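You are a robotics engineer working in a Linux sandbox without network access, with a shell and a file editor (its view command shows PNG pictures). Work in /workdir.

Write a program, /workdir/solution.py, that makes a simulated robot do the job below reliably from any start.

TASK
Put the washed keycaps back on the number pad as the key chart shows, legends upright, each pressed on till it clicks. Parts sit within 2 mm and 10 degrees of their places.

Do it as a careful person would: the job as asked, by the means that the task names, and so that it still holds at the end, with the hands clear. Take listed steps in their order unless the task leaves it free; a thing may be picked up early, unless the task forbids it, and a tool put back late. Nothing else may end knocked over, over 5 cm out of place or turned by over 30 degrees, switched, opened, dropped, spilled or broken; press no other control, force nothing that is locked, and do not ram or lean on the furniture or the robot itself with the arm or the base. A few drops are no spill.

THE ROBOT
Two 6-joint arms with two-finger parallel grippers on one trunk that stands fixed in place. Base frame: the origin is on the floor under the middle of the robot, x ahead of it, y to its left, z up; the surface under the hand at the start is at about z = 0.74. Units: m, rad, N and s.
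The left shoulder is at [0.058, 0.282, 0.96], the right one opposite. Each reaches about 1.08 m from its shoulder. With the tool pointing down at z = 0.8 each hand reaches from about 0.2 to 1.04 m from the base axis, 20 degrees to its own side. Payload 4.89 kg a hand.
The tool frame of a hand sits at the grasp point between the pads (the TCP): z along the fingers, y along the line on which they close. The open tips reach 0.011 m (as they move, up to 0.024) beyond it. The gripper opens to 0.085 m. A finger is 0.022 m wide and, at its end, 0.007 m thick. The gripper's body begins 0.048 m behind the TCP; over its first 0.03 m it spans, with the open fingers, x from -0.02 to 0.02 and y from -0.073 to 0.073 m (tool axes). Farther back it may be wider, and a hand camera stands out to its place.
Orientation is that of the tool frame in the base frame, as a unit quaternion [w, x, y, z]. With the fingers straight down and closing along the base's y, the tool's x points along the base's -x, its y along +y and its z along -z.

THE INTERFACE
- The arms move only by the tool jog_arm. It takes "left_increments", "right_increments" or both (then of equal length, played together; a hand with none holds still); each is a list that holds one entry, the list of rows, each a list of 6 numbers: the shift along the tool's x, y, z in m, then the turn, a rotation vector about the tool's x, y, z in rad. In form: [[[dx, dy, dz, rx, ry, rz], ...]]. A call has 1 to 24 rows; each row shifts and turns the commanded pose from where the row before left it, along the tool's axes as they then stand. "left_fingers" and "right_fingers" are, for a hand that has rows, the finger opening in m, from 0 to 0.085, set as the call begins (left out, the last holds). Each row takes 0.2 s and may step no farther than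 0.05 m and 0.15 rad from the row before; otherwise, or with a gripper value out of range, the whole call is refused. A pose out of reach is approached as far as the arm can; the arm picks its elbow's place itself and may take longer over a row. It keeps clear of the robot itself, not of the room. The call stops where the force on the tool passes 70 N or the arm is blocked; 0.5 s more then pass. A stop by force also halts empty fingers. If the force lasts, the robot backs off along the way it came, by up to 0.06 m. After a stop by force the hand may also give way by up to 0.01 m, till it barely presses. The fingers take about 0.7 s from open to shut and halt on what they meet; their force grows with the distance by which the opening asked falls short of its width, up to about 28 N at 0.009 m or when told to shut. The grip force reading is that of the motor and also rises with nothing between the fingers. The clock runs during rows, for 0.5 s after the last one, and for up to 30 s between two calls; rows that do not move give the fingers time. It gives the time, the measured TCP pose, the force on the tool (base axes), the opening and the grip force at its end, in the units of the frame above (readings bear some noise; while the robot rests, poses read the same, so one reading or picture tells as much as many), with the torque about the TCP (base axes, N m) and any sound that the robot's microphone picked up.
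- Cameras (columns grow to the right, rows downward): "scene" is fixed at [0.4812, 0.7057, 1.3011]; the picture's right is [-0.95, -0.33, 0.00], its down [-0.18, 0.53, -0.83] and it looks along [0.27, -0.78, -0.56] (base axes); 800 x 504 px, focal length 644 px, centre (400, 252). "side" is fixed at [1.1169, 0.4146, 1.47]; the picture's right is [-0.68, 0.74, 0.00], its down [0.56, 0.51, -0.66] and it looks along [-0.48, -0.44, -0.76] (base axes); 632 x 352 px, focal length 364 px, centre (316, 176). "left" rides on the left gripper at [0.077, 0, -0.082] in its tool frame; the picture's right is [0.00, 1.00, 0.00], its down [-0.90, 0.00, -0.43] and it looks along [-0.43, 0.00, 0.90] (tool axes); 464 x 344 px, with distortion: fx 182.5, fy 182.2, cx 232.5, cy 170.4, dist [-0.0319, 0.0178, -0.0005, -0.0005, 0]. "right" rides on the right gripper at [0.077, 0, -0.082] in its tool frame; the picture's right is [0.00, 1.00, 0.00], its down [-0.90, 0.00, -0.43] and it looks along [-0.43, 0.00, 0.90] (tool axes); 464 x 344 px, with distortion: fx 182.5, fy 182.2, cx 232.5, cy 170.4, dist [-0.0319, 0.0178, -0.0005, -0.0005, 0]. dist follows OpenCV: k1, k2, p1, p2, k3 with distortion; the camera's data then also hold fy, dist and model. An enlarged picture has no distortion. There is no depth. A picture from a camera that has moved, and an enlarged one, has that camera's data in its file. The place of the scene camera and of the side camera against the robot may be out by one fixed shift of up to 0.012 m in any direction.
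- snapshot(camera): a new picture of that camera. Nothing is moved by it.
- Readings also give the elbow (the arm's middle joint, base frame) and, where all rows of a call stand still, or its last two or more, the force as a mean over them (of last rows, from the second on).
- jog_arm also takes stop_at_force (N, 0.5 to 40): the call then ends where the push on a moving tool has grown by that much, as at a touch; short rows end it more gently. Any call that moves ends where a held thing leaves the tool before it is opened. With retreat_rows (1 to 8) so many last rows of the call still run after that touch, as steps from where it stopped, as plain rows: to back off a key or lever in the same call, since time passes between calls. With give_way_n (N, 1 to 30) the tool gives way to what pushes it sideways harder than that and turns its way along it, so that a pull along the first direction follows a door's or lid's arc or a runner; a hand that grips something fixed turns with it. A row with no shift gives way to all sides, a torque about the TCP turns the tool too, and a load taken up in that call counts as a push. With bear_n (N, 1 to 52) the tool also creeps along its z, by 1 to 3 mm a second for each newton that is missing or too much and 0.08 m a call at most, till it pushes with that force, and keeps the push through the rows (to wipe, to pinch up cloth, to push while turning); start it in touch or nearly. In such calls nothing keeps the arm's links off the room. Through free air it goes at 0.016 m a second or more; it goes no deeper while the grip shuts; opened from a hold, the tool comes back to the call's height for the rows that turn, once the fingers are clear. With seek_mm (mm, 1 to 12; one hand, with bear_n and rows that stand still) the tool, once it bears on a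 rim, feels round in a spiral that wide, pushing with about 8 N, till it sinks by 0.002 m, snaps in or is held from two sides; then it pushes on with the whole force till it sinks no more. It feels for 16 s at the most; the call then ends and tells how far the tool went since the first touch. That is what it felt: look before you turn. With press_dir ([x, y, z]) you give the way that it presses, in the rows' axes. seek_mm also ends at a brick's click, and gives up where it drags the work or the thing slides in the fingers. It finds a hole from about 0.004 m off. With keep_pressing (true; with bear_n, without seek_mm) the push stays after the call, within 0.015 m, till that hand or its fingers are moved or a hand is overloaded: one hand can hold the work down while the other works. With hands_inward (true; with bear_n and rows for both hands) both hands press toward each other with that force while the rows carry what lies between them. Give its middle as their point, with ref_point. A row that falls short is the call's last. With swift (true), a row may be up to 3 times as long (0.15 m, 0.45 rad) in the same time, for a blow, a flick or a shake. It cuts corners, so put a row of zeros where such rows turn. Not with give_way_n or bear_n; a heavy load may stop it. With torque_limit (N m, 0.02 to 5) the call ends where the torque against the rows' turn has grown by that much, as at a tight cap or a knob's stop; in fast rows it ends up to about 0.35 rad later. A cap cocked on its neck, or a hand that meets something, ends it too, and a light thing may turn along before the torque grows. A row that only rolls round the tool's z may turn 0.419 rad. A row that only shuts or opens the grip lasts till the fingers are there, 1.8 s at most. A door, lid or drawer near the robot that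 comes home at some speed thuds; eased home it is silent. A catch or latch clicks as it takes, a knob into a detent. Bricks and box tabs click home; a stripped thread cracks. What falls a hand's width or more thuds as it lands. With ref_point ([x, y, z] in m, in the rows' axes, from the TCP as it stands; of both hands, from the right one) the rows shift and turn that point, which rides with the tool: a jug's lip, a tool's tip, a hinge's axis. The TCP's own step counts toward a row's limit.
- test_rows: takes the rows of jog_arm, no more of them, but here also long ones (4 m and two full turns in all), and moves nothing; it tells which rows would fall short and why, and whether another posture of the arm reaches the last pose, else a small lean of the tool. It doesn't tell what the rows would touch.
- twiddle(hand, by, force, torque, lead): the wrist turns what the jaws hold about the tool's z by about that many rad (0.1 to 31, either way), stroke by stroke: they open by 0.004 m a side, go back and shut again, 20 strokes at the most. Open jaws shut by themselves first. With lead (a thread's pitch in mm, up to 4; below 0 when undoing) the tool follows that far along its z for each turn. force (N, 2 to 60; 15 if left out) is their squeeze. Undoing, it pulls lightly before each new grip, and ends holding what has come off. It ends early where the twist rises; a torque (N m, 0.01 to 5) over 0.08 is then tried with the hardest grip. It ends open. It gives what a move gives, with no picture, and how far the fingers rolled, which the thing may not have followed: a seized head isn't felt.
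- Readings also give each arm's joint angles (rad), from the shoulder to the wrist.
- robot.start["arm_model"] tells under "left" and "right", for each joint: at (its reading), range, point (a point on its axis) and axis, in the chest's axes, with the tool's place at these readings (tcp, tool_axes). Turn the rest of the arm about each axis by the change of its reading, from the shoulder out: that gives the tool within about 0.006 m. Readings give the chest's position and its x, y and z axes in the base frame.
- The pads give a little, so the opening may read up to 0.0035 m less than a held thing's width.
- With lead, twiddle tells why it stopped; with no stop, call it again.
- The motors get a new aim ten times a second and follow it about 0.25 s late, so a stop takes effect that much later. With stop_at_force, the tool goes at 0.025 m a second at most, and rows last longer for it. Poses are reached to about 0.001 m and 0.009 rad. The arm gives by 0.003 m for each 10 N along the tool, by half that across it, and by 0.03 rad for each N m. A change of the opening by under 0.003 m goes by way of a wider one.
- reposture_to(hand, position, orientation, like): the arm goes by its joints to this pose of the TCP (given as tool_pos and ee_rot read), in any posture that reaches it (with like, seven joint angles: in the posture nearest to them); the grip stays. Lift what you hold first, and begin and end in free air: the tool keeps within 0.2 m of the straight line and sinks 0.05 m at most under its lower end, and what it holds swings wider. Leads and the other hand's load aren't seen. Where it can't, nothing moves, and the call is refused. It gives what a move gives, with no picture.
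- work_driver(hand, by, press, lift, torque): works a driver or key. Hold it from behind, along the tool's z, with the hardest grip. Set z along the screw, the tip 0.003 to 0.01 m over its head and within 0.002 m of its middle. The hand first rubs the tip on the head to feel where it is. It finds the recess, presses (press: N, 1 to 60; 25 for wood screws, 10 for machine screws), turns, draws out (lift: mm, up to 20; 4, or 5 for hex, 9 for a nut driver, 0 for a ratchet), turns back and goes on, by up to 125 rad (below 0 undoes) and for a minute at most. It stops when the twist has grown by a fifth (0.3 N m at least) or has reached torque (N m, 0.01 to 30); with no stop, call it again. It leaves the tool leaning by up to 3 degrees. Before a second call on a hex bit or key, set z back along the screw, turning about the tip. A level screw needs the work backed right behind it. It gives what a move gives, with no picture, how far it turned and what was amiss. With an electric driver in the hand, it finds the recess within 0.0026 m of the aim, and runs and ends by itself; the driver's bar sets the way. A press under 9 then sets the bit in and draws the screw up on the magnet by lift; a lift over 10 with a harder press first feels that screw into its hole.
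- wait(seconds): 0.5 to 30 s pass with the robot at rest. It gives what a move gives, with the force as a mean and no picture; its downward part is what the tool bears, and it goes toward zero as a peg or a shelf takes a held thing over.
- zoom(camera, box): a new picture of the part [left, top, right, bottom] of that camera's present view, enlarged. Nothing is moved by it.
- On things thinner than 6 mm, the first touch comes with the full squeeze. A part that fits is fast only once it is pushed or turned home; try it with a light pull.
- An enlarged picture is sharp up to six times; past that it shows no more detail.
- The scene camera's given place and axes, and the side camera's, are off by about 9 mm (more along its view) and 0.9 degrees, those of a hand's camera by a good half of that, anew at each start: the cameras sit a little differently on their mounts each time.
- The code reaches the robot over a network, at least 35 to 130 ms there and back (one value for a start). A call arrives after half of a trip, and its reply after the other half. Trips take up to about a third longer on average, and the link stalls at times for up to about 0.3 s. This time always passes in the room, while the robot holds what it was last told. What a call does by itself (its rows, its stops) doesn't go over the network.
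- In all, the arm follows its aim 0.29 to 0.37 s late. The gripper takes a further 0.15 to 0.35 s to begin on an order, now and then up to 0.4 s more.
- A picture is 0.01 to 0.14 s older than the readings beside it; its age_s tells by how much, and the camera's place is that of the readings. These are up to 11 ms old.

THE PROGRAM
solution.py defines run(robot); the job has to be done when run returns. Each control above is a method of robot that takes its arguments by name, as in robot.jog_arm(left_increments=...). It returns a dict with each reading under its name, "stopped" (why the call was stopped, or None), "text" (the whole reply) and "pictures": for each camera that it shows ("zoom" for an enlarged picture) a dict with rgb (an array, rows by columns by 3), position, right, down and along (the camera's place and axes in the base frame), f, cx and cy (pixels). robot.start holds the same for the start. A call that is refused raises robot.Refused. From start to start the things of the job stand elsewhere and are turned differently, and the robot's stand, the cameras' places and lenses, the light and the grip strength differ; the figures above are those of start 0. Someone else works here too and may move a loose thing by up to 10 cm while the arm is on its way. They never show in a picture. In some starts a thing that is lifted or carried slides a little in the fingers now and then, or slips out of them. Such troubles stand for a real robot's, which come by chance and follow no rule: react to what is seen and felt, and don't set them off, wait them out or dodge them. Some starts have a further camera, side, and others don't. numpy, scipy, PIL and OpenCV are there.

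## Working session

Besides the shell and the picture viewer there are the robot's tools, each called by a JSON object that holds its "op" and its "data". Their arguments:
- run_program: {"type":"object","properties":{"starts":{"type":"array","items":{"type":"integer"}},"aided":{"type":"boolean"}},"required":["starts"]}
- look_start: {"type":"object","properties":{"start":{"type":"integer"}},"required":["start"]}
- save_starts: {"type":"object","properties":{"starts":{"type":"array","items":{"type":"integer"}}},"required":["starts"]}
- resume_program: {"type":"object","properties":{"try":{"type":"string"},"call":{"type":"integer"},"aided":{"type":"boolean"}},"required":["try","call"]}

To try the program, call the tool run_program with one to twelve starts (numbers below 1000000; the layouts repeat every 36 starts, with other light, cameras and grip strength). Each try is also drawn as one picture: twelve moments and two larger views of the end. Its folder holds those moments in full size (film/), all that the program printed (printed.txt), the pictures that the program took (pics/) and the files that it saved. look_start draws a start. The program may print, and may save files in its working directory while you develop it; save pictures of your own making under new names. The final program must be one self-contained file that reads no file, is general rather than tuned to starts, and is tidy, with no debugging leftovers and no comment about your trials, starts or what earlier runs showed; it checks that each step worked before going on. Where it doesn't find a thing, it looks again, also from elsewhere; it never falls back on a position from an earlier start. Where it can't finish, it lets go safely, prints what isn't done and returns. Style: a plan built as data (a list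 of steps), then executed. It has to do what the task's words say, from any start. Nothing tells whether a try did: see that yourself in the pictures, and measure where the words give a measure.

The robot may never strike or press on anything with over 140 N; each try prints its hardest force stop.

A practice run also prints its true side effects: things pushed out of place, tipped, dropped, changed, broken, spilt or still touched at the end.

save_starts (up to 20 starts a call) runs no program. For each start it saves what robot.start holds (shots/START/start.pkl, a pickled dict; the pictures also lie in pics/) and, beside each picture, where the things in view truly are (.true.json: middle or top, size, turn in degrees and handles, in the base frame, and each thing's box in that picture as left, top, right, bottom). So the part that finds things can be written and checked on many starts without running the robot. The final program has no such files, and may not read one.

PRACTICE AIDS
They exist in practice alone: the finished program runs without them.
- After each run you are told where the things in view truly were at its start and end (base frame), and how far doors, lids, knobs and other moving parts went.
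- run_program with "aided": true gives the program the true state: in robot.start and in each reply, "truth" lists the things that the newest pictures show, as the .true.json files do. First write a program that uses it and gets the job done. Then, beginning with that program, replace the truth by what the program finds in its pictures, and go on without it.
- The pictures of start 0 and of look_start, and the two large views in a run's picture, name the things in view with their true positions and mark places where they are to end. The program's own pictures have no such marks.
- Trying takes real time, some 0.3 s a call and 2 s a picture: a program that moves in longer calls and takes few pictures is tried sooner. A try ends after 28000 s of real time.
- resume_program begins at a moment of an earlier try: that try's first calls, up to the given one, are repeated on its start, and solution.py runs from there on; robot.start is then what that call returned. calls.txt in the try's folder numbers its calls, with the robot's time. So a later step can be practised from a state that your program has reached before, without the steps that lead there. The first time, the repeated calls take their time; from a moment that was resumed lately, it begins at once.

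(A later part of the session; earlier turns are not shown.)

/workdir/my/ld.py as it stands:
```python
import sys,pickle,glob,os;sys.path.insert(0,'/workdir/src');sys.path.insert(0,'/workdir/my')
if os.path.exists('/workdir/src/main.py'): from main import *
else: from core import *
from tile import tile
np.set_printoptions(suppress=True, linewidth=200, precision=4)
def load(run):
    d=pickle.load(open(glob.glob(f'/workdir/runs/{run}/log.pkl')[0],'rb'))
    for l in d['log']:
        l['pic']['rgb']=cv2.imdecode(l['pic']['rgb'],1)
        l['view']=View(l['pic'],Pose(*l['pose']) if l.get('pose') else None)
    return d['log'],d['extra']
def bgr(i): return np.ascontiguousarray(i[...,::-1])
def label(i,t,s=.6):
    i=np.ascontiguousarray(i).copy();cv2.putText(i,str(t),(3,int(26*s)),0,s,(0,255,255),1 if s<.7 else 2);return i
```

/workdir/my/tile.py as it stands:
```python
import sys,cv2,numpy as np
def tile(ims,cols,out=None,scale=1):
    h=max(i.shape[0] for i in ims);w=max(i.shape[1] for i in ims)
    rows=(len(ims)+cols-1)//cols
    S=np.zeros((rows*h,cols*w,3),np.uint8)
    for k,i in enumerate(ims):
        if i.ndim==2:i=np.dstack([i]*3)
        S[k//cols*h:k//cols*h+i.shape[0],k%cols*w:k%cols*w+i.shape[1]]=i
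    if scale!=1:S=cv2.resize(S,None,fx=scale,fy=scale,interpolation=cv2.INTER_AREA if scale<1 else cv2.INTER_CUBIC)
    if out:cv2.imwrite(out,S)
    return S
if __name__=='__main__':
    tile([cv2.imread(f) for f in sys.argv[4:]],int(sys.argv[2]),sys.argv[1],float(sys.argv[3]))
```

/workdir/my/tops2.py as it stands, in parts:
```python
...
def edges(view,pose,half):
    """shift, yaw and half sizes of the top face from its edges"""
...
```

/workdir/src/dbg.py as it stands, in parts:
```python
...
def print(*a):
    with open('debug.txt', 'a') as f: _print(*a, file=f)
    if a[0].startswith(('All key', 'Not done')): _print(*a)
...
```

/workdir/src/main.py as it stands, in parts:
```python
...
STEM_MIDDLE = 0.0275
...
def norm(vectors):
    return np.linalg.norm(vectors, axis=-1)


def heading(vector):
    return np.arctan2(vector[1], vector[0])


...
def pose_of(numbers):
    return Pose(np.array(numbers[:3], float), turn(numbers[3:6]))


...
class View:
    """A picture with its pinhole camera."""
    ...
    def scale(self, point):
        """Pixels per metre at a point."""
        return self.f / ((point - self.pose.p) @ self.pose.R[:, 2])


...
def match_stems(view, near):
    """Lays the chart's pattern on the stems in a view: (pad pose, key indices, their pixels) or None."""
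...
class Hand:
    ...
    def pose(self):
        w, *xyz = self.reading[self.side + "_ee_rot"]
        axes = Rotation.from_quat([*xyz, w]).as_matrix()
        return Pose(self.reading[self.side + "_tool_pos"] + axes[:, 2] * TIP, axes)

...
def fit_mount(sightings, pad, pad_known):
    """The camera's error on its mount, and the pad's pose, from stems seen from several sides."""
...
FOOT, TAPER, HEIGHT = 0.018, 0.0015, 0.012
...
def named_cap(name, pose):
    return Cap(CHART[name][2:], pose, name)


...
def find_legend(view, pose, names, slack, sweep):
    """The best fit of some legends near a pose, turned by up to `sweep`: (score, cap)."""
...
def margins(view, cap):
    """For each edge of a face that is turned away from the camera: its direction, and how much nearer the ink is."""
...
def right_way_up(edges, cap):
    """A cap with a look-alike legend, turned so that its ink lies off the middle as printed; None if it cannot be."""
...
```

{"op": "run_program", "data": {"starts": [173771,641443,142548,677062,367493,664517,966339,808100,216815,125150,689664,677440]}}

```text
start 173771: the program ran to its end; ended at 796 s after 417 calls; force stops 0; side effects: none; picture: runs/035_start173771/film.png
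truly, at the start (base frame, m): num lock keycap middle [0.946, 0.099, 0.746], turned 3.0 degrees; divide keycap middle [0.689, 0.129, 0.746], turned -79.0 degrees; times keycap middle [0.932, -0.074, 0.746], turned -145.0 degrees; minus keycap middle [0.901, -0.016, 0.746], turned -75.0 degrees; one keycap middle [0.701, 0.086, 0.746], turned -70.0 degrees; two keycap middle [0.785, -0.121, 0.746], turned -92.0 degrees; three keycap middle [0.932, 0.201, 0.746], turned 83.0 degrees; four keycap middle [0.821, 0.12, 0.746], turned 115.0 degrees; five keycap middle [0.88, -0.105, 0.746], turned 19.0 degrees; six keycap middle [0.637, 0.267, 0.746], turned -3.0 degrees; seven keycap middle [0.792, 0.248, 0.746], turned 144.0 degrees; eight keycap middle [0.656, -0.052, 0.746], turned -39.0 degrees; nine keycap middle [0.889, 0.142, 0.746], turned 44.0 degrees; plus keycap middle [0.832, 0.185, 0.746], turned 9.0 degrees; enter keycap middle [0.642, 0.114, 0.746], turned -160.0 degrees; zero keycap middle [0.641, -0.149, 0.746], turned -93.0 degrees
truly, at the end (base frame, m): num lock keycap middle [0.858, 0.069, 0.771], turned -90.0 degrees; divide keycap middle [0.859, 0.05, 0.771], turned -90.0 degrees; times keycap middle [0.859, 0.031, 0.771], turned -90.0 degrees; minus keycap middle [0.859, 0.012, 0.771], turned -89.0 degrees; one keycap middle [0.801, 0.069, 0.771], turned -89.0 degrees; two keycap middle [0.801, 0.05, 0.771], turned -89.0 degrees; three keycap middle [0.801, 0.031, 0.771], turned -90.0 degrees; four keycap middle [0.82, 0.069, 0.771], turned -89.0 degrees; five keycap middle [0.82, 0.05, 0.771], turned -89.0 degrees; six keycap middle [0.82, 0.031, 0.771], turned -89.0 degrees; seven keycap middle [0.839, 0.069, 0.771], turned -96.0 degrees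; eight keycap middle [0.839, 0.05, 0.771], turned -90.0 degrees; nine keycap middle [0.84, 0.031, 0.771], turned -92.0 degrees; plus keycap middle [0.83, 0.012, 0.771], turned -89.0 degrees; enter keycap middle [0.792, 0.011, 0.771], turned -90.0 degrees; zero keycap middle [0.782, 0.059, 0.771], turned -90.0 degrees
take 4 did not work: the fingers did not get the cap
All keycaps are clicked on.

start 641443: the program ran to its end; ended at 749 s after 411 calls; force stops 0; side effects: none; picture: runs/035_start641443/film.png
truly, at the start (base frame, m): num lock keycap middle [0.692, 0.15, 0.746], turned 164.0 degrees; divide keycap middle [0.639, 0.143, 0.746], turned -122.0 degrees; times keycap middle [0.732, -0.224, 0.746], turned -77.0 degrees; minus keycap middle [0.742, 0.245, 0.746], turned -5.0 degrees; one keycap middle [0.754, -0.129, 0.746], turned -37.0 degrees; two keycap middle [0.643, 0.071, 0.746], turned 82.0 degrees; three keycap middle [0.698, 0.189, 0.746], turned -180.0 degrees; four keycap middle [0.817, -0.101, 0.746], turned -103.0 degrees; five keycap middle [0.836, 0.262, 0.746], turned -1.0 degrees; six keycap middle [0.848, 0.167, 0.746], turned 175.0 degrees; seven keycap middle [0.711, -0.059, 0.746], turned 137.0 degrees; eight keycap middle [0.657, -0.138, 0.746], turned -130.0 degrees; nine keycap middle [0.925, 0.223, 0.746], turned 131.0 degrees; plus keycap middle [0.812, 0.225, 0.746], turned -85.0 degrees; enter keycap middle [0.72, 0.084, 0.746], turned -156.0 degrees; zero keycap middle [0.817, -0.159, 0.746], turned 69.0 degrees
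truly, at the end (base frame, m): num lock keycap middle [0.858, 0.068, 0.771], turned -90.0 degrees; divide keycap middle [0.859, 0.049, 0.771], turned -90.0 degrees; times keycap middle [0.859, 0.03, 0.771], turned -90.0 degrees; minus keycap middle [0.859, 0.011, 0.771], turned -90.0 degrees; one keycap middle [0.801, 0.068, 0.771], turned -91.0 degrees; two keycap middle [0.801, 0.049, 0.771], turned -91.0 degrees; three keycap middle [0.801, 0.03, 0.771], turned -89.0 degrees; four keycap middle [0.82, 0.068, 0.771], turned -89.0 degrees; five keycap middle [0.82, 0.049, 0.771], turned -90.0 degrees; six keycap middle [0.82, 0.03, 0.771], turned -90.0 degrees; seven keycap middle [0.839, 0.068, 0.771], turned -90.0 degrees; eight keycap middle [0.839, 0.049, 0.771], turned -89.0 degrees; nine keycap middle [0.84, 0.03, 0.771], turned -88.0 degrees; plus keycap middle [0.83, 0.011, 0.771], turned -92.0 degrees; enter keycap middle [0.792, 0.011, 0.771], turned -90.0 degrees; zero keycap middle [0.782, 0.059, 0.771], turned -90.0 degrees
take 4 did not work: the fingers did not get the cap
All keycaps are clicked on.

start 142548: the program ran to its end; ended at 755 s after 413 calls; force stops 0; side effects: none; picture: runs/035_start142548/film.png
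truly, at the start (base frame, m): num lock keycap middle [0.632, -0.099, 0.746], turned -9.0 degrees; divide keycap middle [0.808, 0.114, 0.746], turned 172.0 degrees; times keycap middle [0.923, 0.037, 0.746], turned 174.0 degrees; minus keycap middle [0.656, 0.157, 0.746], turned 163.0 degrees; one keycap middle [0.866, 0.129, 0.746], turned -147.0 degrees; two keycap middle [0.769, -0.054, 0.746], turned -131.0 degrees; three keycap middle [0.737, 0.195, 0.746], turned 32.0 degrees; four keycap middle [0.848, 0.176, 0.746], turned -112.0 degrees; five keycap middle [0.816, 0.212, 0.746], turned 2.0 degrees; six keycap middle [0.707, 0.089, 0.746], turned 58.0 degrees; seven keycap middle [0.843, 0.256, 0.746], turned 145.0 degrees; eight keycap middle [0.833, -0.126, 0.746], turned -162.0 degrees; nine keycap middle [0.809, -0.222, 0.746], turned 41.0 degrees; plus keycap middle [0.673, 0.008, 0.746], turned 158.0 degrees; enter keycap middle [0.725, 0.128, 0.746], turned 87.0 degrees; zero keycap middle [0.85, -0.042, 0.746], turned 9.0 degrees
truly, at the end (base frame, m): num lock keycap middle [0.859, 0.068, 0.771], turned -90.0 degrees; divide keycap middle [0.859, 0.049, 0.771], turned -90.0 degrees; times keycap middle [0.859, 0.03, 0.771], turned -90.0 degrees; minus keycap middle [0.859, 0.011, 0.771], turned -89.0 degrees; one keycap middle [0.801, 0.068, 0.771], turned -91.0 degrees; two keycap middle [0.801, 0.049, 0.771], turned -89.0 degrees; three keycap middle [0.801, 0.03, 0.771], turned -90.0 degrees; four keycap middle [0.82, 0.068, 0.771], turned -90.0 degrees; five keycap middle [0.82, 0.049, 0.771], turned -90.0 degrees; six keycap middle [0.82, 0.03, 0.771], turned -90.0 degrees; seven keycap middle [0.84, 0.068, 0.771], turned -90.0 degrees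; eight keycap middle [0.84, 0.049, 0.771], turned -90.0 degrees; nine keycap middle [0.84, 0.03, 0.771], turned -89.0 degrees; plus keycap middle [0.83, 0.011, 0.771], turned -91.0 degrees; enter keycap middle [0.792, 0.011, 0.771], turned -90.0 degrees; zero keycap middle [0.782, 0.059, 0.771], turned -90.0 degrees
put_on_stem - did not work: stopped in row 17 (left hand): the held thing left the tool; the commanded pose is now the measured one
All keycaps are clicked on.

start 677062: the program ran to its end; ended at 812 s after 454 calls; force stops 0; side effects: none; picture: runs/035_start677062/film.png
truly, at the start (base frame, m): num lock keycap middle [0.722, 0.07, 0.746], turned -145.0 degrees; divide keycap middle [0.854, 0.336, 0.746], turned 174.0 degrees; times keycap middle [0.751, -0.058, 0.746], turned 49.0 degrees; minus keycap middle [0.76, 0.039, 0.746], turned -3.0 degrees; one keycap middle [0.845, 0.293, 0.746], turned 139.0 degrees; two keycap middle [0.923, -0.06, 0.746], turned 22.0 degrees; three keycap middle [0.801, 0.031, 0.746], turned 108.0 degrees; four keycap middle [0.774, 0.343, 0.746], turned -139.0 degrees; five keycap middle [0.696, 0.344, 0.746], turned -102.0 degrees; six keycap middle [0.765, 0.26, 0.746], turned 178.0 degrees; seven keycap middle [0.886, 0.287, 0.746], turned 144.0 degrees; eight keycap middle [0.808, -0.144, 0.746], turned -131.0 degrees; nine keycap middle [0.852, -0.106, 0.746], turned -140.0 degrees; plus keycap middle [0.868, -0.051, 0.746], turned 27.0 degrees; enter keycap middle [0.663, 0.262, 0.746], turned 53.0 degrees; zero keycap middle [0.666, 0.201, 0.746], turned 132.0 degrees
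truly, at the end (base frame, m): num lock keycap middle [0.859, 0.168, 0.771], turned -89.0 degrees; divide keycap middle [0.859, 0.149, 0.771], turned -90.0 degrees; times keycap middle [0.859, 0.13, 0.771], turned -90.0 degrees; minus keycap middle [0.859, 0.111, 0.771], turned -89.0 degrees; one keycap middle [0.801, 0.168, 0.771], turned -92.0 degrees; two keycap middle [0.801, 0.149, 0.771], turned -87.0 degrees; three keycap middle [0.801, 0.13, 0.771], turned -90.0 degrees; four keycap middle [0.821, 0.168, 0.771], turned -92.0 degrees; five keycap middle [0.821, 0.149, 0.771], turned -89.0 degrees; six keycap middle [0.821, 0.13, 0.771], turned -90.0 degrees; seven keycap middle [0.84, 0.168, 0.771], turned -88.0 degrees; eight keycap middle [0.84, 0.149, 0.771], turned -90.0 degrees; nine keycap middle [0.84, 0.13, 0.771], turned -90.0 degrees; plus keycap middle [0.83, 0.111, 0.771], turned -88.0 degrees; enter keycap middle [0.792, 0.111, 0.771], turned -90.0 degrees; zero keycap middle [0.782, 0.159, 0.771], turned -90.0 degrees
put_on_stem 5 did not work: stopped in row 9 (left hand): the held thing left the tool; the commanded pose is now the measured one
put_on_stem 1 did not work: stopped in row 16 (left hand): the held thing left the tool; the commanded pose is now the measured one
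put_on_stem 1 did not work: stopped in row 14 (left hand): the held thing left the tool; the commanded pose is now the measured one
All keycaps are clicked on.

start 367493: the program ran to its end; ended at 762 s after 420 calls; force stops 0; side effects: none; picture: runs/035_start367493/film.png
truly, at the start (base frame, m): num lock keycap middle [0.857, -0.25, 0.746], turned 76.0 degrees; divide keycap middle [0.923, 0.099, 0.746], turned -69.0 degrees; times keycap middle [0.819, 0.152, 0.746], turned 117.0 degrees; minus keycap middle [0.69, 0.001, 0.746], turned -86.0 degrees; one keycap middle [0.872, -0.053, 0.746], turned 47.0 degrees; two keycap middle [0.79, -0.126, 0.746], turned -102.0 degrees; three keycap middle [0.633, 0.204, 0.746], turned -25.0 degrees; four keycap middle [0.969, 0.19, 0.746], turned -30.0 degrees; five keycap middle [0.911, -0.234, 0.746], turned -35.0 degrees; six keycap middle [0.682, 0.199, 0.746], turned 5.0 degrees; seven keycap middle [0.871, 0.148, 0.746], turned 150.0 degrees; eight keycap middle [0.794, -0.041, 0.746], turned 105.0 degrees; nine keycap middle [0.667, -0.09, 0.746], turned 41.0 degrees; plus keycap middle [0.745, -0.052, 0.746], turned 52.0 degrees; enter keycap middle [0.837, 0.244, 0.746], turned -49.0 degrees; zero keycap middle [0.651, 0.047, 0.746], turned -171.0 degrees
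truly, at the end (base frame, m): num lock keycap middle [0.859, 0.068, 0.771], turned -89.0 degrees; divide keycap middle [0.859, 0.049, 0.771], turned 90.0 degrees; times keycap middle [0.859, 0.03, 0.771], turned -89.0 degrees; minus keycap middle [0.859, 0.011, 0.771], turned -89.0 degrees; one keycap middle [0.801, 0.069, 0.771], turned -89.0 degrees; two keycap middle [0.801, 0.049, 0.771], turned -91.0 degrees; three keycap middle [0.801, 0.03, 0.771], turned -90.0 degrees; four keycap middle [0.82, 0.068, 0.771], turned -87.0 degrees; five keycap middle [0.82, 0.049, 0.771], turned -90.0 degrees; six keycap middle [0.82, 0.03, 0.771], turned -90.0 degrees; seven keycap middle [0.84, 0.068, 0.771], turned -90.0 degrees; eight keycap middle [0.84, 0.049, 0.771], turned -92.0 degrees; nine keycap middle [0.84, 0.03, 0.771], turned -90.0 degrees; plus keycap middle [0.83, 0.011, 0.771], turned -90.0 degrees; enter keycap middle [0.792, 0.011, 0.771], turned -91.0 degrees; zero keycap middle [0.782, 0.059, 0.771], turned -89.0 degrees
take Num did not work: the fingers did not get the cap
All keycaps are clicked on.

start 664517: the program ran to its end; ended at 1040 s after 535 calls; force stops 0; side effects: none; picture: runs/035_start664517/film.png
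truly, at the start (base frame, m): num lock keycap middle [0.95, 0.096, 0.746], turned -1.0 degrees; divide keycap middle [0.82, 0.184, 0.746], turned -136.0 degrees; times keycap middle [0.917, -0.15, 0.746], turned 40.0 degrees; minus keycap middle [0.739, -0.001, 0.746], turned 133.0 degrees; one keycap middle [0.712, 0.106, 0.746], turned -178.0 degrees; two keycap middle [0.814, 0.252, 0.746], turned 170.0 degrees; three keycap middle [0.786, -0.006, 0.746], turned 50.0 degrees; four keycap middle [0.751, 0.211, 0.746], turned -175.0 degrees; five keycap middle [0.907, -0.071, 0.746], turned -126.0 degrees; six keycap middle [0.85, -0.038, 0.746], turned -110.0 degrees; seven keycap middle [0.7, 0.046, 0.746], turned 23.0 degrees; eight keycap middle [0.915, -0.03, 0.746], turned -151.0 degrees; nine keycap middle [0.986, 0.106, 0.746], turned -90.0 degrees; plus keycap middle [1.034, 0.276, 0.746], turned -167.0 degrees; enter keycap middle [0.731, 0.26, 0.746], turned 98.0 degrees; zero keycap middle [0.782, 0.092, 0.746], turned -21.0 degrees
truly, at the end (base frame, m): num lock keycap middle [0.909, 0.118, 0.771], turned -90.0 degrees; divide keycap middle [0.909, 0.099, 0.771], turned -90.0 degrees; times keycap middle [0.909, 0.08, 0.771], turned -90.0 degrees; minus keycap middle [0.909, 0.061, 0.771], turned -89.0 degrees; one keycap middle [0.851, 0.118, 0.771], turned -90.0 degrees; two keycap middle [0.851, 0.099, 0.771], turned -90.0 degrees; three keycap middle [0.851, 0.08, 0.771], turned -90.0 degrees; four keycap middle [0.871, 0.118, 0.771], turned -89.0 degrees; five keycap middle [0.87, 0.099, 0.771], turned -85.0 degrees; six keycap middle [0.87, 0.08, 0.771], turned -90.0 degrees; seven keycap middle [0.89, 0.118, 0.771], turned -90.0 degrees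; eight keycap middle [0.89, 0.099, 0.771], turned -91.0 degrees; nine keycap middle [0.89, 0.08, 0.771], turned -91.0 degrees; plus keycap middle [0.88, 0.061, 0.771], turned -90.0 degrees; enter keycap middle [0.842, 0.061, 0.771], turned -87.0 degrees; zero keycap middle [0.832, 0.109, 0.771], turned -90.0 degrees
put_on_stem 1 did not work: stopped in row 9 (left hand): the held thing left the tool; the commanded pose is now the measured one
put_on_stem 2 did not work: stopped in row 21 (left hand): the held thing left the tool; the commanded pose is now the measured one
put_on_stem + did not work: stopped in row 21 (left hand): the held thing left the tool; the commanded pose is now the measured one
All keycaps are clicked on.

start 966339: the program ran to its end; ended at 788 s after 447 calls; force stops 0; side effects: none; picture: runs/035_start966339/film.png
truly, at the start (base frame, m): num lock keycap middle [0.746, -0.107, 0.746], turned 68.0 degrees; divide keycap middle [0.96, 0.245, 0.746], turned -2.0 degrees; times keycap middle [0.669, 0.018, 0.746], turned -129.0 degrees; minus keycap middle [0.661, 0.189, 0.746], turned 103.0 degrees; one keycap middle [0.732, 0.239, 0.746], turned 45.0 degrees; two keycap middle [0.871, -0.078, 0.746], turned -173.0 degrees; three keycap middle [0.695, 0.073, 0.746], turned 25.0 degrees; four keycap middle [0.958, -0.035, 0.746], turned 3.0 degrees; five keycap middle [0.856, 0.247, 0.746], turned -73.0 degrees; six keycap middle [0.845, 0.115, 0.746], turned 43.0 degrees; seven keycap middle [0.692, -0.139, 0.746], turned 84.0 degrees; eight keycap middle [0.647, 0.116, 0.746], turned 36.0 degrees; nine keycap middle [0.844, -0.229, 0.746], turned -77.0 degrees; plus keycap middle [0.652, 0.24, 0.746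], turned -25.0 degrees; enter keycap middle [0.748, 0.176, 0.746], turned 160.0 degrees; zero keycap middle [0.812, -0.124, 0.746], turned -57.0 degrees
truly, at the end (base frame, m): num lock keycap middle [0.859, 0.069, 0.771], turned -90.0 degrees; divide keycap middle [0.859, 0.049, 0.771], turned -90.0 degrees; times keycap middle [0.859, 0.03, 0.771], turned -91.0 degrees; minus keycap middle [0.859, 0.011, 0.771], turned -91.0 degrees; one keycap middle [0.801, 0.069, 0.771], turned -91.0 degrees; two keycap middle [0.801, 0.05, 0.771], turned -90.0 degrees; three keycap middle [0.801, 0.03, 0.771], turned -90.0 degrees; four keycap middle [0.821, 0.069, 0.771], turned -88.0 degrees; five keycap middle [0.82, 0.05, 0.771], turned -91.0 degrees; six keycap middle [0.82, 0.03, 0.771], turned -90.0 degrees; seven keycap middle [0.84, 0.069, 0.771], turned -92.0 degrees; eight keycap middle [0.84, 0.05, 0.771], turned -90.0 degrees; nine keycap middle [0.84, 0.03, 0.771], turned -92.0 degrees; plus keycap middle [0.83, 0.011, 0.771], turned -90.0 degrees; enter keycap middle [0.792, 0.011, 0.771], turned -90.0 degrees; zero keycap middle [0.782, 0.059, 0.771], turned -90.0 degrees
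take x did not work: the fingers did not get the cap
All keycaps are clicked on.

start 808100: the program ran to its end; ended at 760 s after 419 calls; force stops 0; side effects: none; picture: runs/035_start808100/film.png
truly, at the start (base frame, m): num lock keycap middle [0.713, 0.041, 0.746], turned 153.0 degrees; divide keycap middle [0.674, 0.076, 0.746], turned -108.0 degrees; times keycap middle [0.967, -0.133, 0.746], turned 143.0 degrees; minus keycap middle [0.755, 0.218, 0.746], turned 42.0 degrees; one keycap middle [0.681, 0.266, 0.746], turned -5.0 degrees; two keycap middle [0.853, -0.006, 0.746], turned 159.0 degrees; three keycap middle [0.922, 0.34, 0.746], turned 60.0 degrees; four keycap middle [0.647, 0.138, 0.746], turned -68.0 degrees; five keycap middle [0.748, 0.173, 0.746], turned 62.0 degrees; six keycap middle [0.821, 0.212, 0.746], turned 84.0 degrees; seven keycap middle [0.829, -0.122, 0.746], turned 46.0 degrees; eight keycap middle [0.881, -0.127, 0.746], turned 153.0 degrees; nine keycap middle [0.633, -0.056, 0.746], turned 16.0 degrees; plus keycap middle [0.757, -0.009, 0.746], turned -26.0 degrees; enter keycap middle [0.699, 0.158, 0.746], turned 83.0 degrees; zero keycap middle [0.641, -0.104, 0.746], turned 157.0 degrees
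truly, at the end (base frame, m): num lock keycap middle [0.858, 0.118, 0.771], turned -87.0 degrees; divide keycap middle [0.858, 0.099, 0.771], turned -90.0 degrees; times keycap middle [0.858, 0.08, 0.771], turned -91.0 degrees; minus keycap middle [0.858, 0.061, 0.771], turned -89.0 degrees; one keycap middle [0.801, 0.119, 0.771], turned -90.0 degrees; two keycap middle [0.801, 0.099, 0.771], turned -90.0 degrees; three keycap middle [0.801, 0.08, 0.771], turned -91.0 degrees; four keycap middle [0.82, 0.119, 0.771], turned -90.0 degrees; five keycap middle [0.82, 0.099, 0.771], turned -90.0 degrees; six keycap middle [0.82, 0.08, 0.771], turned -90.0 degrees; seven keycap middle [0.839, 0.118, 0.771], turned -90.0 degrees; eight keycap middle [0.839, 0.099, 0.771], turned -89.0 degrees; nine keycap middle [0.839, 0.08, 0.771], turned -90.0 degrees; plus keycap middle [0.83, 0.061, 0.771], turned -90.0 degrees; enter keycap middle [0.792, 0.061, 0.771], turned -90.0 degrees; zero keycap middle [0.782, 0.109, 0.771], turned -90.0 degrees
take 1 did not work: the fingers did not get the cap
All keycaps are clicked on.

start 216815: the program ran to its end; ended at 725 s after 410 calls; force stops 0; side effects: none; picture: runs/035_start216815/film.png
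truly, at the start (base frame, m): num lock keycap middle [0.911, -0.076, 0.746], turned 121.0 degrees; divide keycap middle [0.674, -0.042, 0.746], turned -78.0 degrees; times keycap middle [0.949, 0.097, 0.746], turned -19.0 degrees; minus keycap middle [0.671, 0.284, 0.746], turned 164.0 degrees; one keycap middle [0.749, 0.202, 0.746], turned -52.0 degrees; two keycap middle [0.723, -0.14, 0.746], turned 142.0 degrees; three keycap middle [0.824, 0.228, 0.746], turned 58.0 degrees; four keycap middle [0.894, -0.036, 0.746], turned 74.0 degrees; five keycap middle [0.642, 0.13, 0.746], turned 139.0 degrees; six keycap middle [0.807, 0.153, 0.746], turned -139.0 degrees; seven keycap middle [0.765, 0.148, 0.746], turned -81.0 degrees; eight keycap middle [0.794, -0.048, 0.746], turned -88.0 degrees; nine keycap middle [0.709, 0.059, 0.746], turned -106.0 degrees; plus keycap middle [0.672, 0.007, 0.746], turned -145.0 degrees; enter keycap middle [0.734, -0.055, 0.746], turned -34.0 degrees; zero keycap middle [0.655, 0.07, 0.746], turned -146.0 degrees
truly, at the end (base frame, m): num lock keycap middle [0.859, 0.068, 0.771], turned -90.0 degrees; divide keycap middle [0.859, 0.049, 0.771], turned -91.0 degrees; times keycap middle [0.859, 0.03, 0.771], turned -90.0 degrees; minus keycap middle [0.858, 0.011, 0.771], turned -90.0 degrees; one keycap middle [0.801, 0.068, 0.771], turned -90.0 degrees; two keycap middle [0.801, 0.049, 0.771], turned -91.0 degrees; three keycap middle [0.801, 0.03, 0.771], turned -90.0 degrees; four keycap middle [0.82, 0.068, 0.771], turned -93.0 degrees; five keycap middle [0.82, 0.049, 0.771], turned -91.0 degrees; six keycap middle [0.82, 0.03, 0.771], turned -90.0 degrees; seven keycap middle [0.84, 0.068, 0.771], turned -89.0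 degrees; eight keycap middle [0.839, 0.049, 0.771], turned -89.0 degrees; nine keycap middle [0.839, 0.03, 0.771], turned -90.0 degrees; plus keycap middle [0.83, 0.011, 0.771], turned -93.0 degrees; enter keycap middle [0.792, 0.011, 0.771], turned -89.0 degrees; zero keycap middle [0.782, 0.059, 0.771], turned -90.0 degrees
take Num did not work: the cap is no longer as it was seen
All keycaps are clicked on.

start 125150: the program ran to its end; ended at 695 s after 378 calls; force stops 0; side effects: none; picture: runs/035_start125150/film.png
truly, at the start (base frame, m): num lock keycap middle [0.914, -0.095, 0.746], turned -60.0 degrees; divide keycap middle [0.632, 0.066, 0.746], turned 152.0 degrees; times keycap middle [0.839, -0.22, 0.746], turned 79.0 degrees; minus keycap middle [0.798, 0.202, 0.746], turned 131.0 degrees; one keycap middle [0.632, 0.209, 0.746], turned 79.0 degrees; two keycap middle [0.724, -0.07, 0.746], turned 124.0 degrees; three keycap middle [0.87, 0.204, 0.746], turned -171.0 degrees; four keycap middle [0.631, 0.141, 0.746], turned 80.0 degrees; five keycap middle [0.788, 0.151, 0.746], turned -4.0 degrees; six keycap middle [0.673, 0.091, 0.746], turned -107.0 degrees; seven keycap middle [0.814, -0.085, 0.746], turned -42.0 degrees; eight keycap middle [0.913, 0.02, 0.746], turned 125.0 degrees; nine keycap middle [0.772, -0.035, 0.746], turned 164.0 degrees; plus keycap middle [0.652, -0.079, 0.746], turned 166.0 degrees; enter keycap middle [0.736, 0.132, 0.746], turned -161.0 degrees; zero keycap middle [0.886, -0.145, 0.746], turned 161.0 degrees
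truly, at the end (base frame, m): num lock keycap middle [0.858, 0.069, 0.771], turned -90.0 degrees; divide keycap middle [0.858, 0.049, 0.771], turned -91.0 degrees; times keycap middle [0.858, 0.03, 0.771], turned -90.0 degrees; minus keycap middle [0.858, 0.011, 0.771], turned -91.0 degrees; one keycap middle [0.801, 0.069, 0.771], turned -90.0 degrees; two keycap middle [0.801, 0.049, 0.771], turned -89.0 degrees; three keycap middle [0.801, 0.03, 0.771], turned -90.0 degrees; four keycap middle [0.82, 0.069, 0.771], turned -90.0 degrees; five keycap middle [0.82, 0.049, 0.771], turned -90.0 degrees; six keycap middle [0.82, 0.03, 0.771], turned -90.0 degrees; seven keycap middle [0.839, 0.069, 0.771], turned -91.0 degrees; eight keycap middle [0.839, 0.049, 0.771], turned -90.0 degrees; nine keycap middle [0.839, 0.03, 0.771], turned -90.0 degrees; plus keycap middle [0.83, 0.011, 0.771], turned -90.0 degrees; enter keycap middle [0.792, 0.011, 0.771], turned -90.0 degrees; zero keycap middle [0.782, 0.059, 0.771], turned -90.0 degrees
All keycaps are clicked on.

start 689664: the program ran to its end; ended at 730 s after 409 calls; force stops 0; side effects: none; picture: runs/035_start689664/film.png
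truly, at the start (base frame, m): num lock keycap middle [0.91, -0.157, 0.746], turned 26.0 degrees; divide keycap middle [0.795, 0.229, 0.746], turned 96.0 degrees; times keycap middle [0.736, 0.011, 0.746], turned -11.0 degrees; minus keycap middle [0.814, 0.175, 0.746], turned 81.0 degrees; one keycap middle [0.935, 0.134, 0.746], turned 151.0 degrees; two keycap middle [0.783, -0.14, 0.746], turned 127.0 degrees; three keycap middle [0.625, -0.004, 0.746], turned -154.0 degrees; four keycap middle [0.876, 0.123, 0.746], turned 87.0 degrees; five keycap middle [0.699, -0.015, 0.746], turned -172.0 degrees; six keycap middle [0.93, 0.072, 0.746], turned -85.0 degrees; seven keycap middle [0.817, -0.075, 0.746], turned 147.0 degrees; eight keycap middle [0.775, -0.031, 0.746], turned -82.0 degrees; nine keycap middle [0.875, -0.233, 0.746], turned -44.0 degrees; plus keycap middle [0.669, 0.245, 0.746], turned -145.0 degrees; enter keycap middle [0.871, -0.068, 0.746], turned 63.0 degrees; zero keycap middle [0.719, -0.166, 0.746], turned -5.0 degrees
truly, at the end (base frame, m): num lock keycap middle [0.859, 0.069, 0.771], turned -90.0 degrees; divide keycap middle [0.859, 0.05, 0.771], turned -89.0 degrees; times keycap middle [0.859, 0.03, 0.771], turned -90.0 degrees; minus keycap middle [0.859, 0.011, 0.771], turned -89.0 degrees; one keycap middle [0.801, 0.069, 0.771], turned -90.0 degrees; two keycap middle [0.801, 0.05, 0.771], turned -89.0 degrees; three keycap middle [0.801, 0.03, 0.771], turned -88.0 degrees; four keycap middle [0.821, 0.069, 0.771], turned -90.0 degrees; five keycap middle [0.821, 0.05, 0.771], turned -88.0 degrees; six keycap middle [0.82, 0.03, 0.771], turned -87.0 degrees; seven keycap middle [0.84, 0.069, 0.771], turned -90.0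 degrees; eight keycap middle [0.84, 0.05, 0.771], turned -90.0 degrees; nine keycap middle [0.84, 0.03, 0.771], turned -90.0 degrees; plus keycap middle [0.83, 0.011, 0.771], turned -87.0 degrees; enter keycap middle [0.792, 0.011, 0.771], turned -90.0 degrees; zero keycap middle [0.782, 0.059, 0.771], turned -90.0 degrees
All keycaps are clicked on.

start 677440: the program ran to its end; ended at 781 s after 435 calls; force stops 0; side effects: none; picture: runs/035_start677440/film.png
truly, at the start (base frame, m): num lock keycap middle [0.833, -0.109, 0.746], turned -159.0 degrees; divide keycap middle [0.729, 0.2, 0.746], turned -34.0 degrees; times keycap middle [0.738, -0.063, 0.746], turned -133.0 degrees; minus keycap middle [0.98, 0.209, 0.746], turned 18.0 degrees; one keycap middle [0.857, 0.315, 0.746], turned -144.0 degrees; two keycap middle [0.951, -0.18, 0.746], turned 24.0 degrees; three keycap middle [0.876, 0.005, 0.746], turned -167.0 degrees; four keycap middle [0.684, 0.047, 0.746], turned -4.0 degrees; five keycap middle [0.97, 0.017, 0.746], turned -14.0 degrees; six keycap middle [0.782, 0.048, 0.746], turned -155.0 degrees; seven keycap middle [0.804, -0.01, 0.746], turned -66.0 degrees; eight keycap middle [0.787, 0.096, 0.746], turned -58.0 degrees; nine keycap middle [0.779, 0.187, 0.746], turned -26.0 degrees; plus keycap middle [0.959, 0.309, 0.746], turned 10.0 degrees; enter keycap middle [0.924, 0.232, 0.746], turned -127.0 degrees; zero keycap middle [0.673, 0.147, 0.746], turned -84.0 degrees
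truly, at the end (base frame, m): num lock keycap middle [0.908, 0.119, 0.771], turned -92.0 degrees; divide keycap middle [0.908, 0.099, 0.771], turned -90.0 degrees; times keycap middle [0.908, 0.08, 0.771], turned -89.0 degrees; minus keycap middle [0.908, 0.061, 0.771], turned -90.0 degrees; one keycap middle [0.851, 0.119, 0.771], turned -89.0 degrees; two keycap middle [0.851, 0.099, 0.771], turned -91.0 degrees; three keycap middle [0.851, 0.08, 0.771], turned -90.0 degrees; four keycap middle [0.87, 0.119, 0.771], turned -90.0 degrees; five keycap middle [0.87, 0.099, 0.771], turned -89.0 degrees; six keycap middle [0.87, 0.08, 0.771], turned -90.0 degrees; seven keycap middle [0.889, 0.119, 0.771], turned -89.0 degrees; eight keycap middle [0.889, 0.099, 0.771], turned -92.0 degrees; nine keycap middle [0.889, 0.08, 0.771], turned -89.0 degrees; plus keycap middle [0.88, 0.061, 0.771], turned -91.0 degrees; enter keycap middle [0.842, 0.061, 0.771], turned -87.0 degrees; zero keycap middle [0.832, 0.109, 0.771], turned -90.0 degrees
put_on_stem x did not work: stopped in row 8 (left hand): the held thing left the tool; the commanded pose is now the measured one
All keycaps are clicked on.
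```

```bash
cd /workdir/my; python3 - <<'EOF'
from ld import *
fs=sorted(glob.glob('../runs/035_start367493/pics/*_zoom.png'))
sel=[f for f in fs if 108<int(f.split('/')[-1][:3])<140]
ims=[label(cv2.imread(f),f.split('/')[-1][:3]) for f in sel]
print(len(ims))
tile(ims,3,'o.png',.9)
EOF
```

```text
6
```

View /workdir/my/o.png

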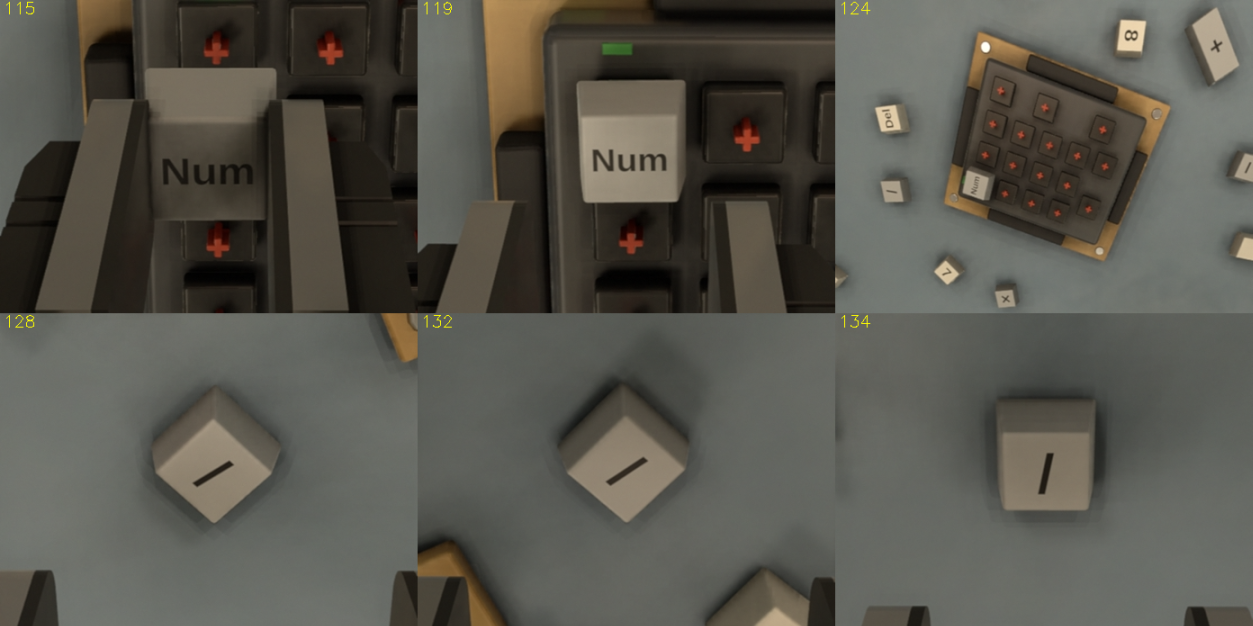

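```bash
cd /workdir/my; cat > t22.py <<'EOF'
from ld import *
import json
def pic(run,n):
    d=json.load(open(f'../runs/{run}/pics/{n:03d}_zoom.json')); d['rgb']=cv2.imread(f'../runs/{run}/pics/{n:03d}_zoom.png')[...,::-1]; return d
def calibrate(run, pad):
    """camera errors of a clean run, from its calibration pictures"""
    ns=sorted(int(os.path.basename(f)[:3]) for f in glob.glob(f'../runs/{run}/pics/*_zoom.png'))
    S=[]
    for n in ns[1:22]:
        v=View(pic(run,n)); m=match_stems(v,pad+Z*STEM_MIDDLE)
        if m and norm(v.pose.p-pad)<.35 and v.scale(pad)>2000: S.append((n,v,m))
    return S
if __name__=='__main__':
    run='035_start367493'; S=calibrate(run,np.array([.82,.04,.74])); print([s[0] for s in S])
    for part in (S[:9],S[9:18]):
        err,pad,miss=fit_mount([(v,*m[1:]) for _,v,m in part],part[0][2][0],False); print(pad.p,miss)
        cap=named_cap('/',pose_of([.923,.099,pad.p[2]+HEIGHT,0,0,np.radians(-69)])); edges={}
        for n in (128,132):
            v=View(pic(run,n)); v.pose=v.pose@err
            s,c=find_legend(v,cap.pose,['/'],.008,.1); e=dict(margins(v,c)); edges.update(e); print(n,s,c.pose.p,v.scale(c.pose.p),{k:round(x*1e3,3) for k,x in e.items()})
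        print(sum(o*m for o,m in edges.items())*500)
EOF
python3 t22.py; sed -n 1,12p ../src/legends.py | cut -c1-150
```

```text
[6, 11, 13, 16, 18, 21, 23, 26, 30, 32, 35, 37, 40, 42, 45, 47, 50]
[0.8198 0.0395 0.7409] 0.37810891567544047
128 0.9884609580039978 [0.923  0.0987 0.7529] 6287.27986664156 {1j: np.float64(0.04), (-1+0j): np.float64(0.024)}
132 0.994307816028595 [0.9231 0.0986 0.7529] 6411.976256754438 {(-0-1j): np.float64(-0.013), (1+0j): np.float64(0.016)}
(-0.0041126178123905175+0.026468141759371736j)
[0.8201 0.039  0.7401] 0.28959778662309077
128 0.9907754063606262 [0.9144 0.0976 0.7521] 6238.022144757984 {1j: np.float64(-0.044), (-1+0j): np.float64(-0.056)}
132 0.9956516027450562 [0.9316 0.0995 0.7521] 6331.039119539971 {(-0-1j): np.float64(-0.13), (1+0j): np.float64(-0.104)}
(-0.023895920944016248+0.04268918569728441j)
# Outlines of the printed legends as "x,y" in 0.05 mm from the middle of a cap's top; ";" parts the loops.
LEGENDS = {
    "Num":
        "-36,19 -37,-20 -33,-31 -28,-36 -18,-37 -9,-35 -1,-28 2,-36 12,-36 13,19 0,19 -1,-18 -6,-25 -15,-27 "
        "-20,-25 -23,-20 -24,19; 30,19 30,-34 31,-36 43,-34 44,2 48,9 52,11 59,10 63,3 65,-36 74,-36 77,-34 77,-1"
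        " 80,7 86,11 93,10 97,3 98,-35 110,-35 110,8 103,19 89,21 77,11 69,19 64,21 54,20 45,12 40,20; -115,37 "
        "-115,-35 -105,-36 -103,-34 -104,16 -102,18 -71,-35 -54,-36 -53,36 -63,37 -66,35 -65,-14 -67,-17 -98,36",
    "/":
        "25,80 6,80 2,77 -27,-75 -25,-78 -5,-78 -2,-76 26,77",
    "x":
        "-49,73 -65,54 -22,8 -67,-36 -67,-39 -47,-56 -1,-12 43,-56 46,-56 63,-37 20,9 64,53 64,56 45,73 -1,30 "
        "-44,73",
```

```bash
cd /workdir/my; cat > t23.py <<'EOF'
from t22 import *
run='035_start367493'; S=calibrate(run,np.array([.82,.04,.74]))
for part in (S[:8],S[:9]):
  err,pad,miss=fit_mount([(v,*m[1:]) for _,v,m in part],part[0][2][0],False); print(pad.p,miss)
  for flip in (0,180):
    cap=named_cap('/',pose_of([.923,.099,pad.p[2]+HEIGHT,0,0,np.radians(-69+flip)])); edges={}
    for n in (128,132):
        v=View(pic(run,n)); v.pose=v.pose@err
        s,cap=find_legend(v,cap.pose,['/'],.003,.1); e=dict(margins(v,cap)); edges.update(e); print(n,round(s,3),cap.pose.p,round(np.degrees(heading(cap.pose.R[:,0])),1),{k:float(round(x*1e3,3)) for k,x in e.items()})
    r=right_way_up(edges,cap)
    print(flip,np.round(sum(o*m for o,m in edges.items())*500,3), r and np.degrees(heading(r.pose.R[:,0])))
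for n in sorted(int(os.path.basename(f)[:3]) for f in glob.glob(f'../runs/{run}/pics/1[2-4]*_zoom.png')):
    d=pic(run,n); print(n,d['position'],round(np.degrees(heading(d['right']))),d['age_s'])
EOF
python3 t23.py
```

```text
[0.8197 0.0396 0.7409] 0.21889702558586066
128 0.991 [0.9228 0.0988 0.7529] -69.9 {1j: 0.017, (-1+0j): 0.01}
132 0.993 [0.9231 0.0986 0.7529] -69.0 {(-0-1j): -0.033, (1+0j): 0.001}
0 (-0.004+0.025j) -69.0
128 0.992 [0.9229 0.0988 0.7529] 110.1 {(-0-1j): 0.017, (1+0j): 0.01}
132 0.994 [0.9232 0.0987 0.7529] 111.0 {1j: -0.033, (-1+0j): 0.001}
180 (0.004-0.025j) -69.00000000000001
[0.8198 0.0395 0.7409] 0.37810891567544047
128 0.988 [0.923  0.0987 0.7529] -69.9 {1j: 0.04, (-1+0j): 0.024}
132 0.994 [0.9231 0.0986 0.7529] -69.0 {(-0-1j): -0.013, (1+0j): 0.016}
0 (-0.004+0.026j) -69.0
128 0.989 [0.9229 0.0988 0.7529] 110.1 {(-0-1j): 0.04, (1+0j): 0.024}
132 0.993 [0.9232 0.0987 0.7529] 111.0 {1j: -0.013, (-1+0j): 0.016}
180 (0.004-0.026j) -69.00000000000001
124 [0.8039, 0.0188, 1.0324] -161 0.09
128 [0.8793, 0.0264, 0.9122] 155 0.108
132 [0.9507, 0.1736, 0.9132] -25 0.08
134 [0.8443, 0.0705, 0.9066] 111 0.084
142 [0.941, 0.0506, 0.9072] -89 0.108
```

```bash
cd /workdir/my; cat > t24.py <<'EOF'
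from t22 import *
run='035_start367493'; S=calibrate(run,np.array([.82,.04,.74])); part=S[:8]
err,pad,miss=fit_mount([(v,*m[1:]) for _,v,m in part],part[0][2][0],False)
rng=np.random.default_rng(0); V=[]
for n in (128,132):
    v=View(pic(run,n)); v.pose=v.pose@err; V.append(v)
out=[]
for k in range(150):
    cap=named_cap('/',pose_of([.923+rng.normal()*.0005,.099+rng.normal()*.0005,pad.p[2]+HEIGHT+rng.normal()*.0003,0,0,np.radians(-69+rng.normal()*2)])); edges={}
    for v in V:
        s,cap=find_legend(v,cap.pose,['/'],.003,.1); edges.update(margins(v,cap))
    out.append(sum(o*m for o,m in edges.items())*500)
out=np.array(out); print(np.percentile(out.real,[0,5,50,95,100]),np.percentile(out.imag,[0,5,50,95,100]))
EOF
python3 t24.py; sed -n 85,125p ../runs/035_start367493/calls.txt | tr '\n' ';'; ls ../runs/035_start367493/pics | grep png | sed -n 1,75p | tr '\n' ' '
```

```text
[-0.0069 -0.0065 -0.0056 -0.0042 -0.0036] [0.0205 0.0224 0.0249 0.0275 0.0288]
85 122.6 s zoom;86 122.8 s zoom;87 123.0 s zoom;88 125.7 s jog_arm;89 125.7 s zoom;90 129.9 s jog_arm;91 131.2 s jog_arm;92 132.8 s jog_arm;93 138.3 s jog_arm;94 141.6 s jog_arm;95 141.6 s zoom;96 144.2 s jog_arm;97 145.5 s jog_arm;98 146.8 s jog_arm;99 146.8 s zoom;100 148.4 s jog_arm;101 150.1 s jog_arm;102 153.4 s jog_arm;103 153.4 s zoom;104 158.3 s jog_arm;105 162.8 s jog_arm;106 162.9 s zoom;107 168.5 s jog_arm;108 169.4 s jog_arm;109 169.5 s zoom;110 174.4 s jog_arm;111 174.4 s zoom;112 178.7 s jog_arm;113 180.0 s jog_arm;114 181.5 s jog_arm;115 187.1 s jog_arm;116 189.0 s jog_arm;117 189.1 s zoom;118 191.6 s jog_arm;119 192.9 s jog_arm;120 194.2 s jog_arm;121 195.5 s jog_arm;122 196.8 s jog_arm;123 198.1 s jog_arm;124 199.4 s jog_arm;125 199.5 s zoom;000_left.png 000_right.png 000_scene.png 000_side.png 001_scene.png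 002_zoom.png 006_zoom.png 008_zoom.png 011_zoom.png 013_zoom.png 016_zoom.png 018_zoom.png 021_zoom.png 023_zoom.png 026_zoom.png 030_zoom.png 032_zoom.png 035_zoom.png 037_zoom.png 040_zoom.png 042_zoom.png 045_zoom.png 047_zoom.png 050_zoom.png 052_zoom.png 053_zoom.png 054_zoom.png 055_zoom.png 058_zoom.png 059_zoom.png 060_zoom.png 061_zoom.png 062_zoom.png 063_zoom.png 065_zoom.png 066_zoom.png 067_zoom.png 068_zoom.png 069_zoom.png 072_zoom.png 073_zoom.png 074_zoom.png 075_zoom.png 076_zoom.png 080_zoom.png 083_zoom.png 084_zoom.png 086_zoom.png 090_zoom.png 099_zoom.png 100_zoom.png 102_zoom.png 103_zoom.png 104_zoom.png 107_zoom.png 115_zoom.png 119_zoom.png 124_zoom.png 128_zoom.png 132_zoom.png 134_zoom.png 142_zoom.png 151_zoom.png 157_zoom.png 159_zoom.png 162_zoom.png 165_zoom.png 172_zoom.png 181_zoom.png 186_zoom.png 189_zoom.png 192_zoom.png 194_zoom.png 200_zoom.png 204_zoom.png 
```

```bash
cd /workdir/my; python3 - <<'EOF'
from t22 import *
log,_=load('034_start54')
ns=sorted(int(os.path.basename(f)[:3]) for f in glob.glob('../runs/034_start54/pics/*_zoom.png'))
print(len(ns),len(log))
for i in (30,60,70):
    d=pic('034_start54',ns[i]); l=log[i]['pic']; print(abs(d['rgb'].astype(int)-l['rgb']).max(), d['f'],l['f'],d['cx'],l['cx'],l['rgb'].dtype)
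fs=sorted(glob.glob('../runs/035_start367493/pics/*_zoom.png'))
sel=[f for f in fs if 85<int(f.split('/')[-1][:3])<108 or 140<int(f.split('/')[-1][:3])<158]
tile([label(cv2.imread(f),f.split('/')[-1][:3]) for f in sel],4,'o.png',.65)
EOF
```

```text
129 129
0 1081.8 1081.8 -122.5 -122.5 uint8
0 405.8 405.8 232.7 232.7 uint8
0 405.8 405.8 232.7 232.7 uint8
```

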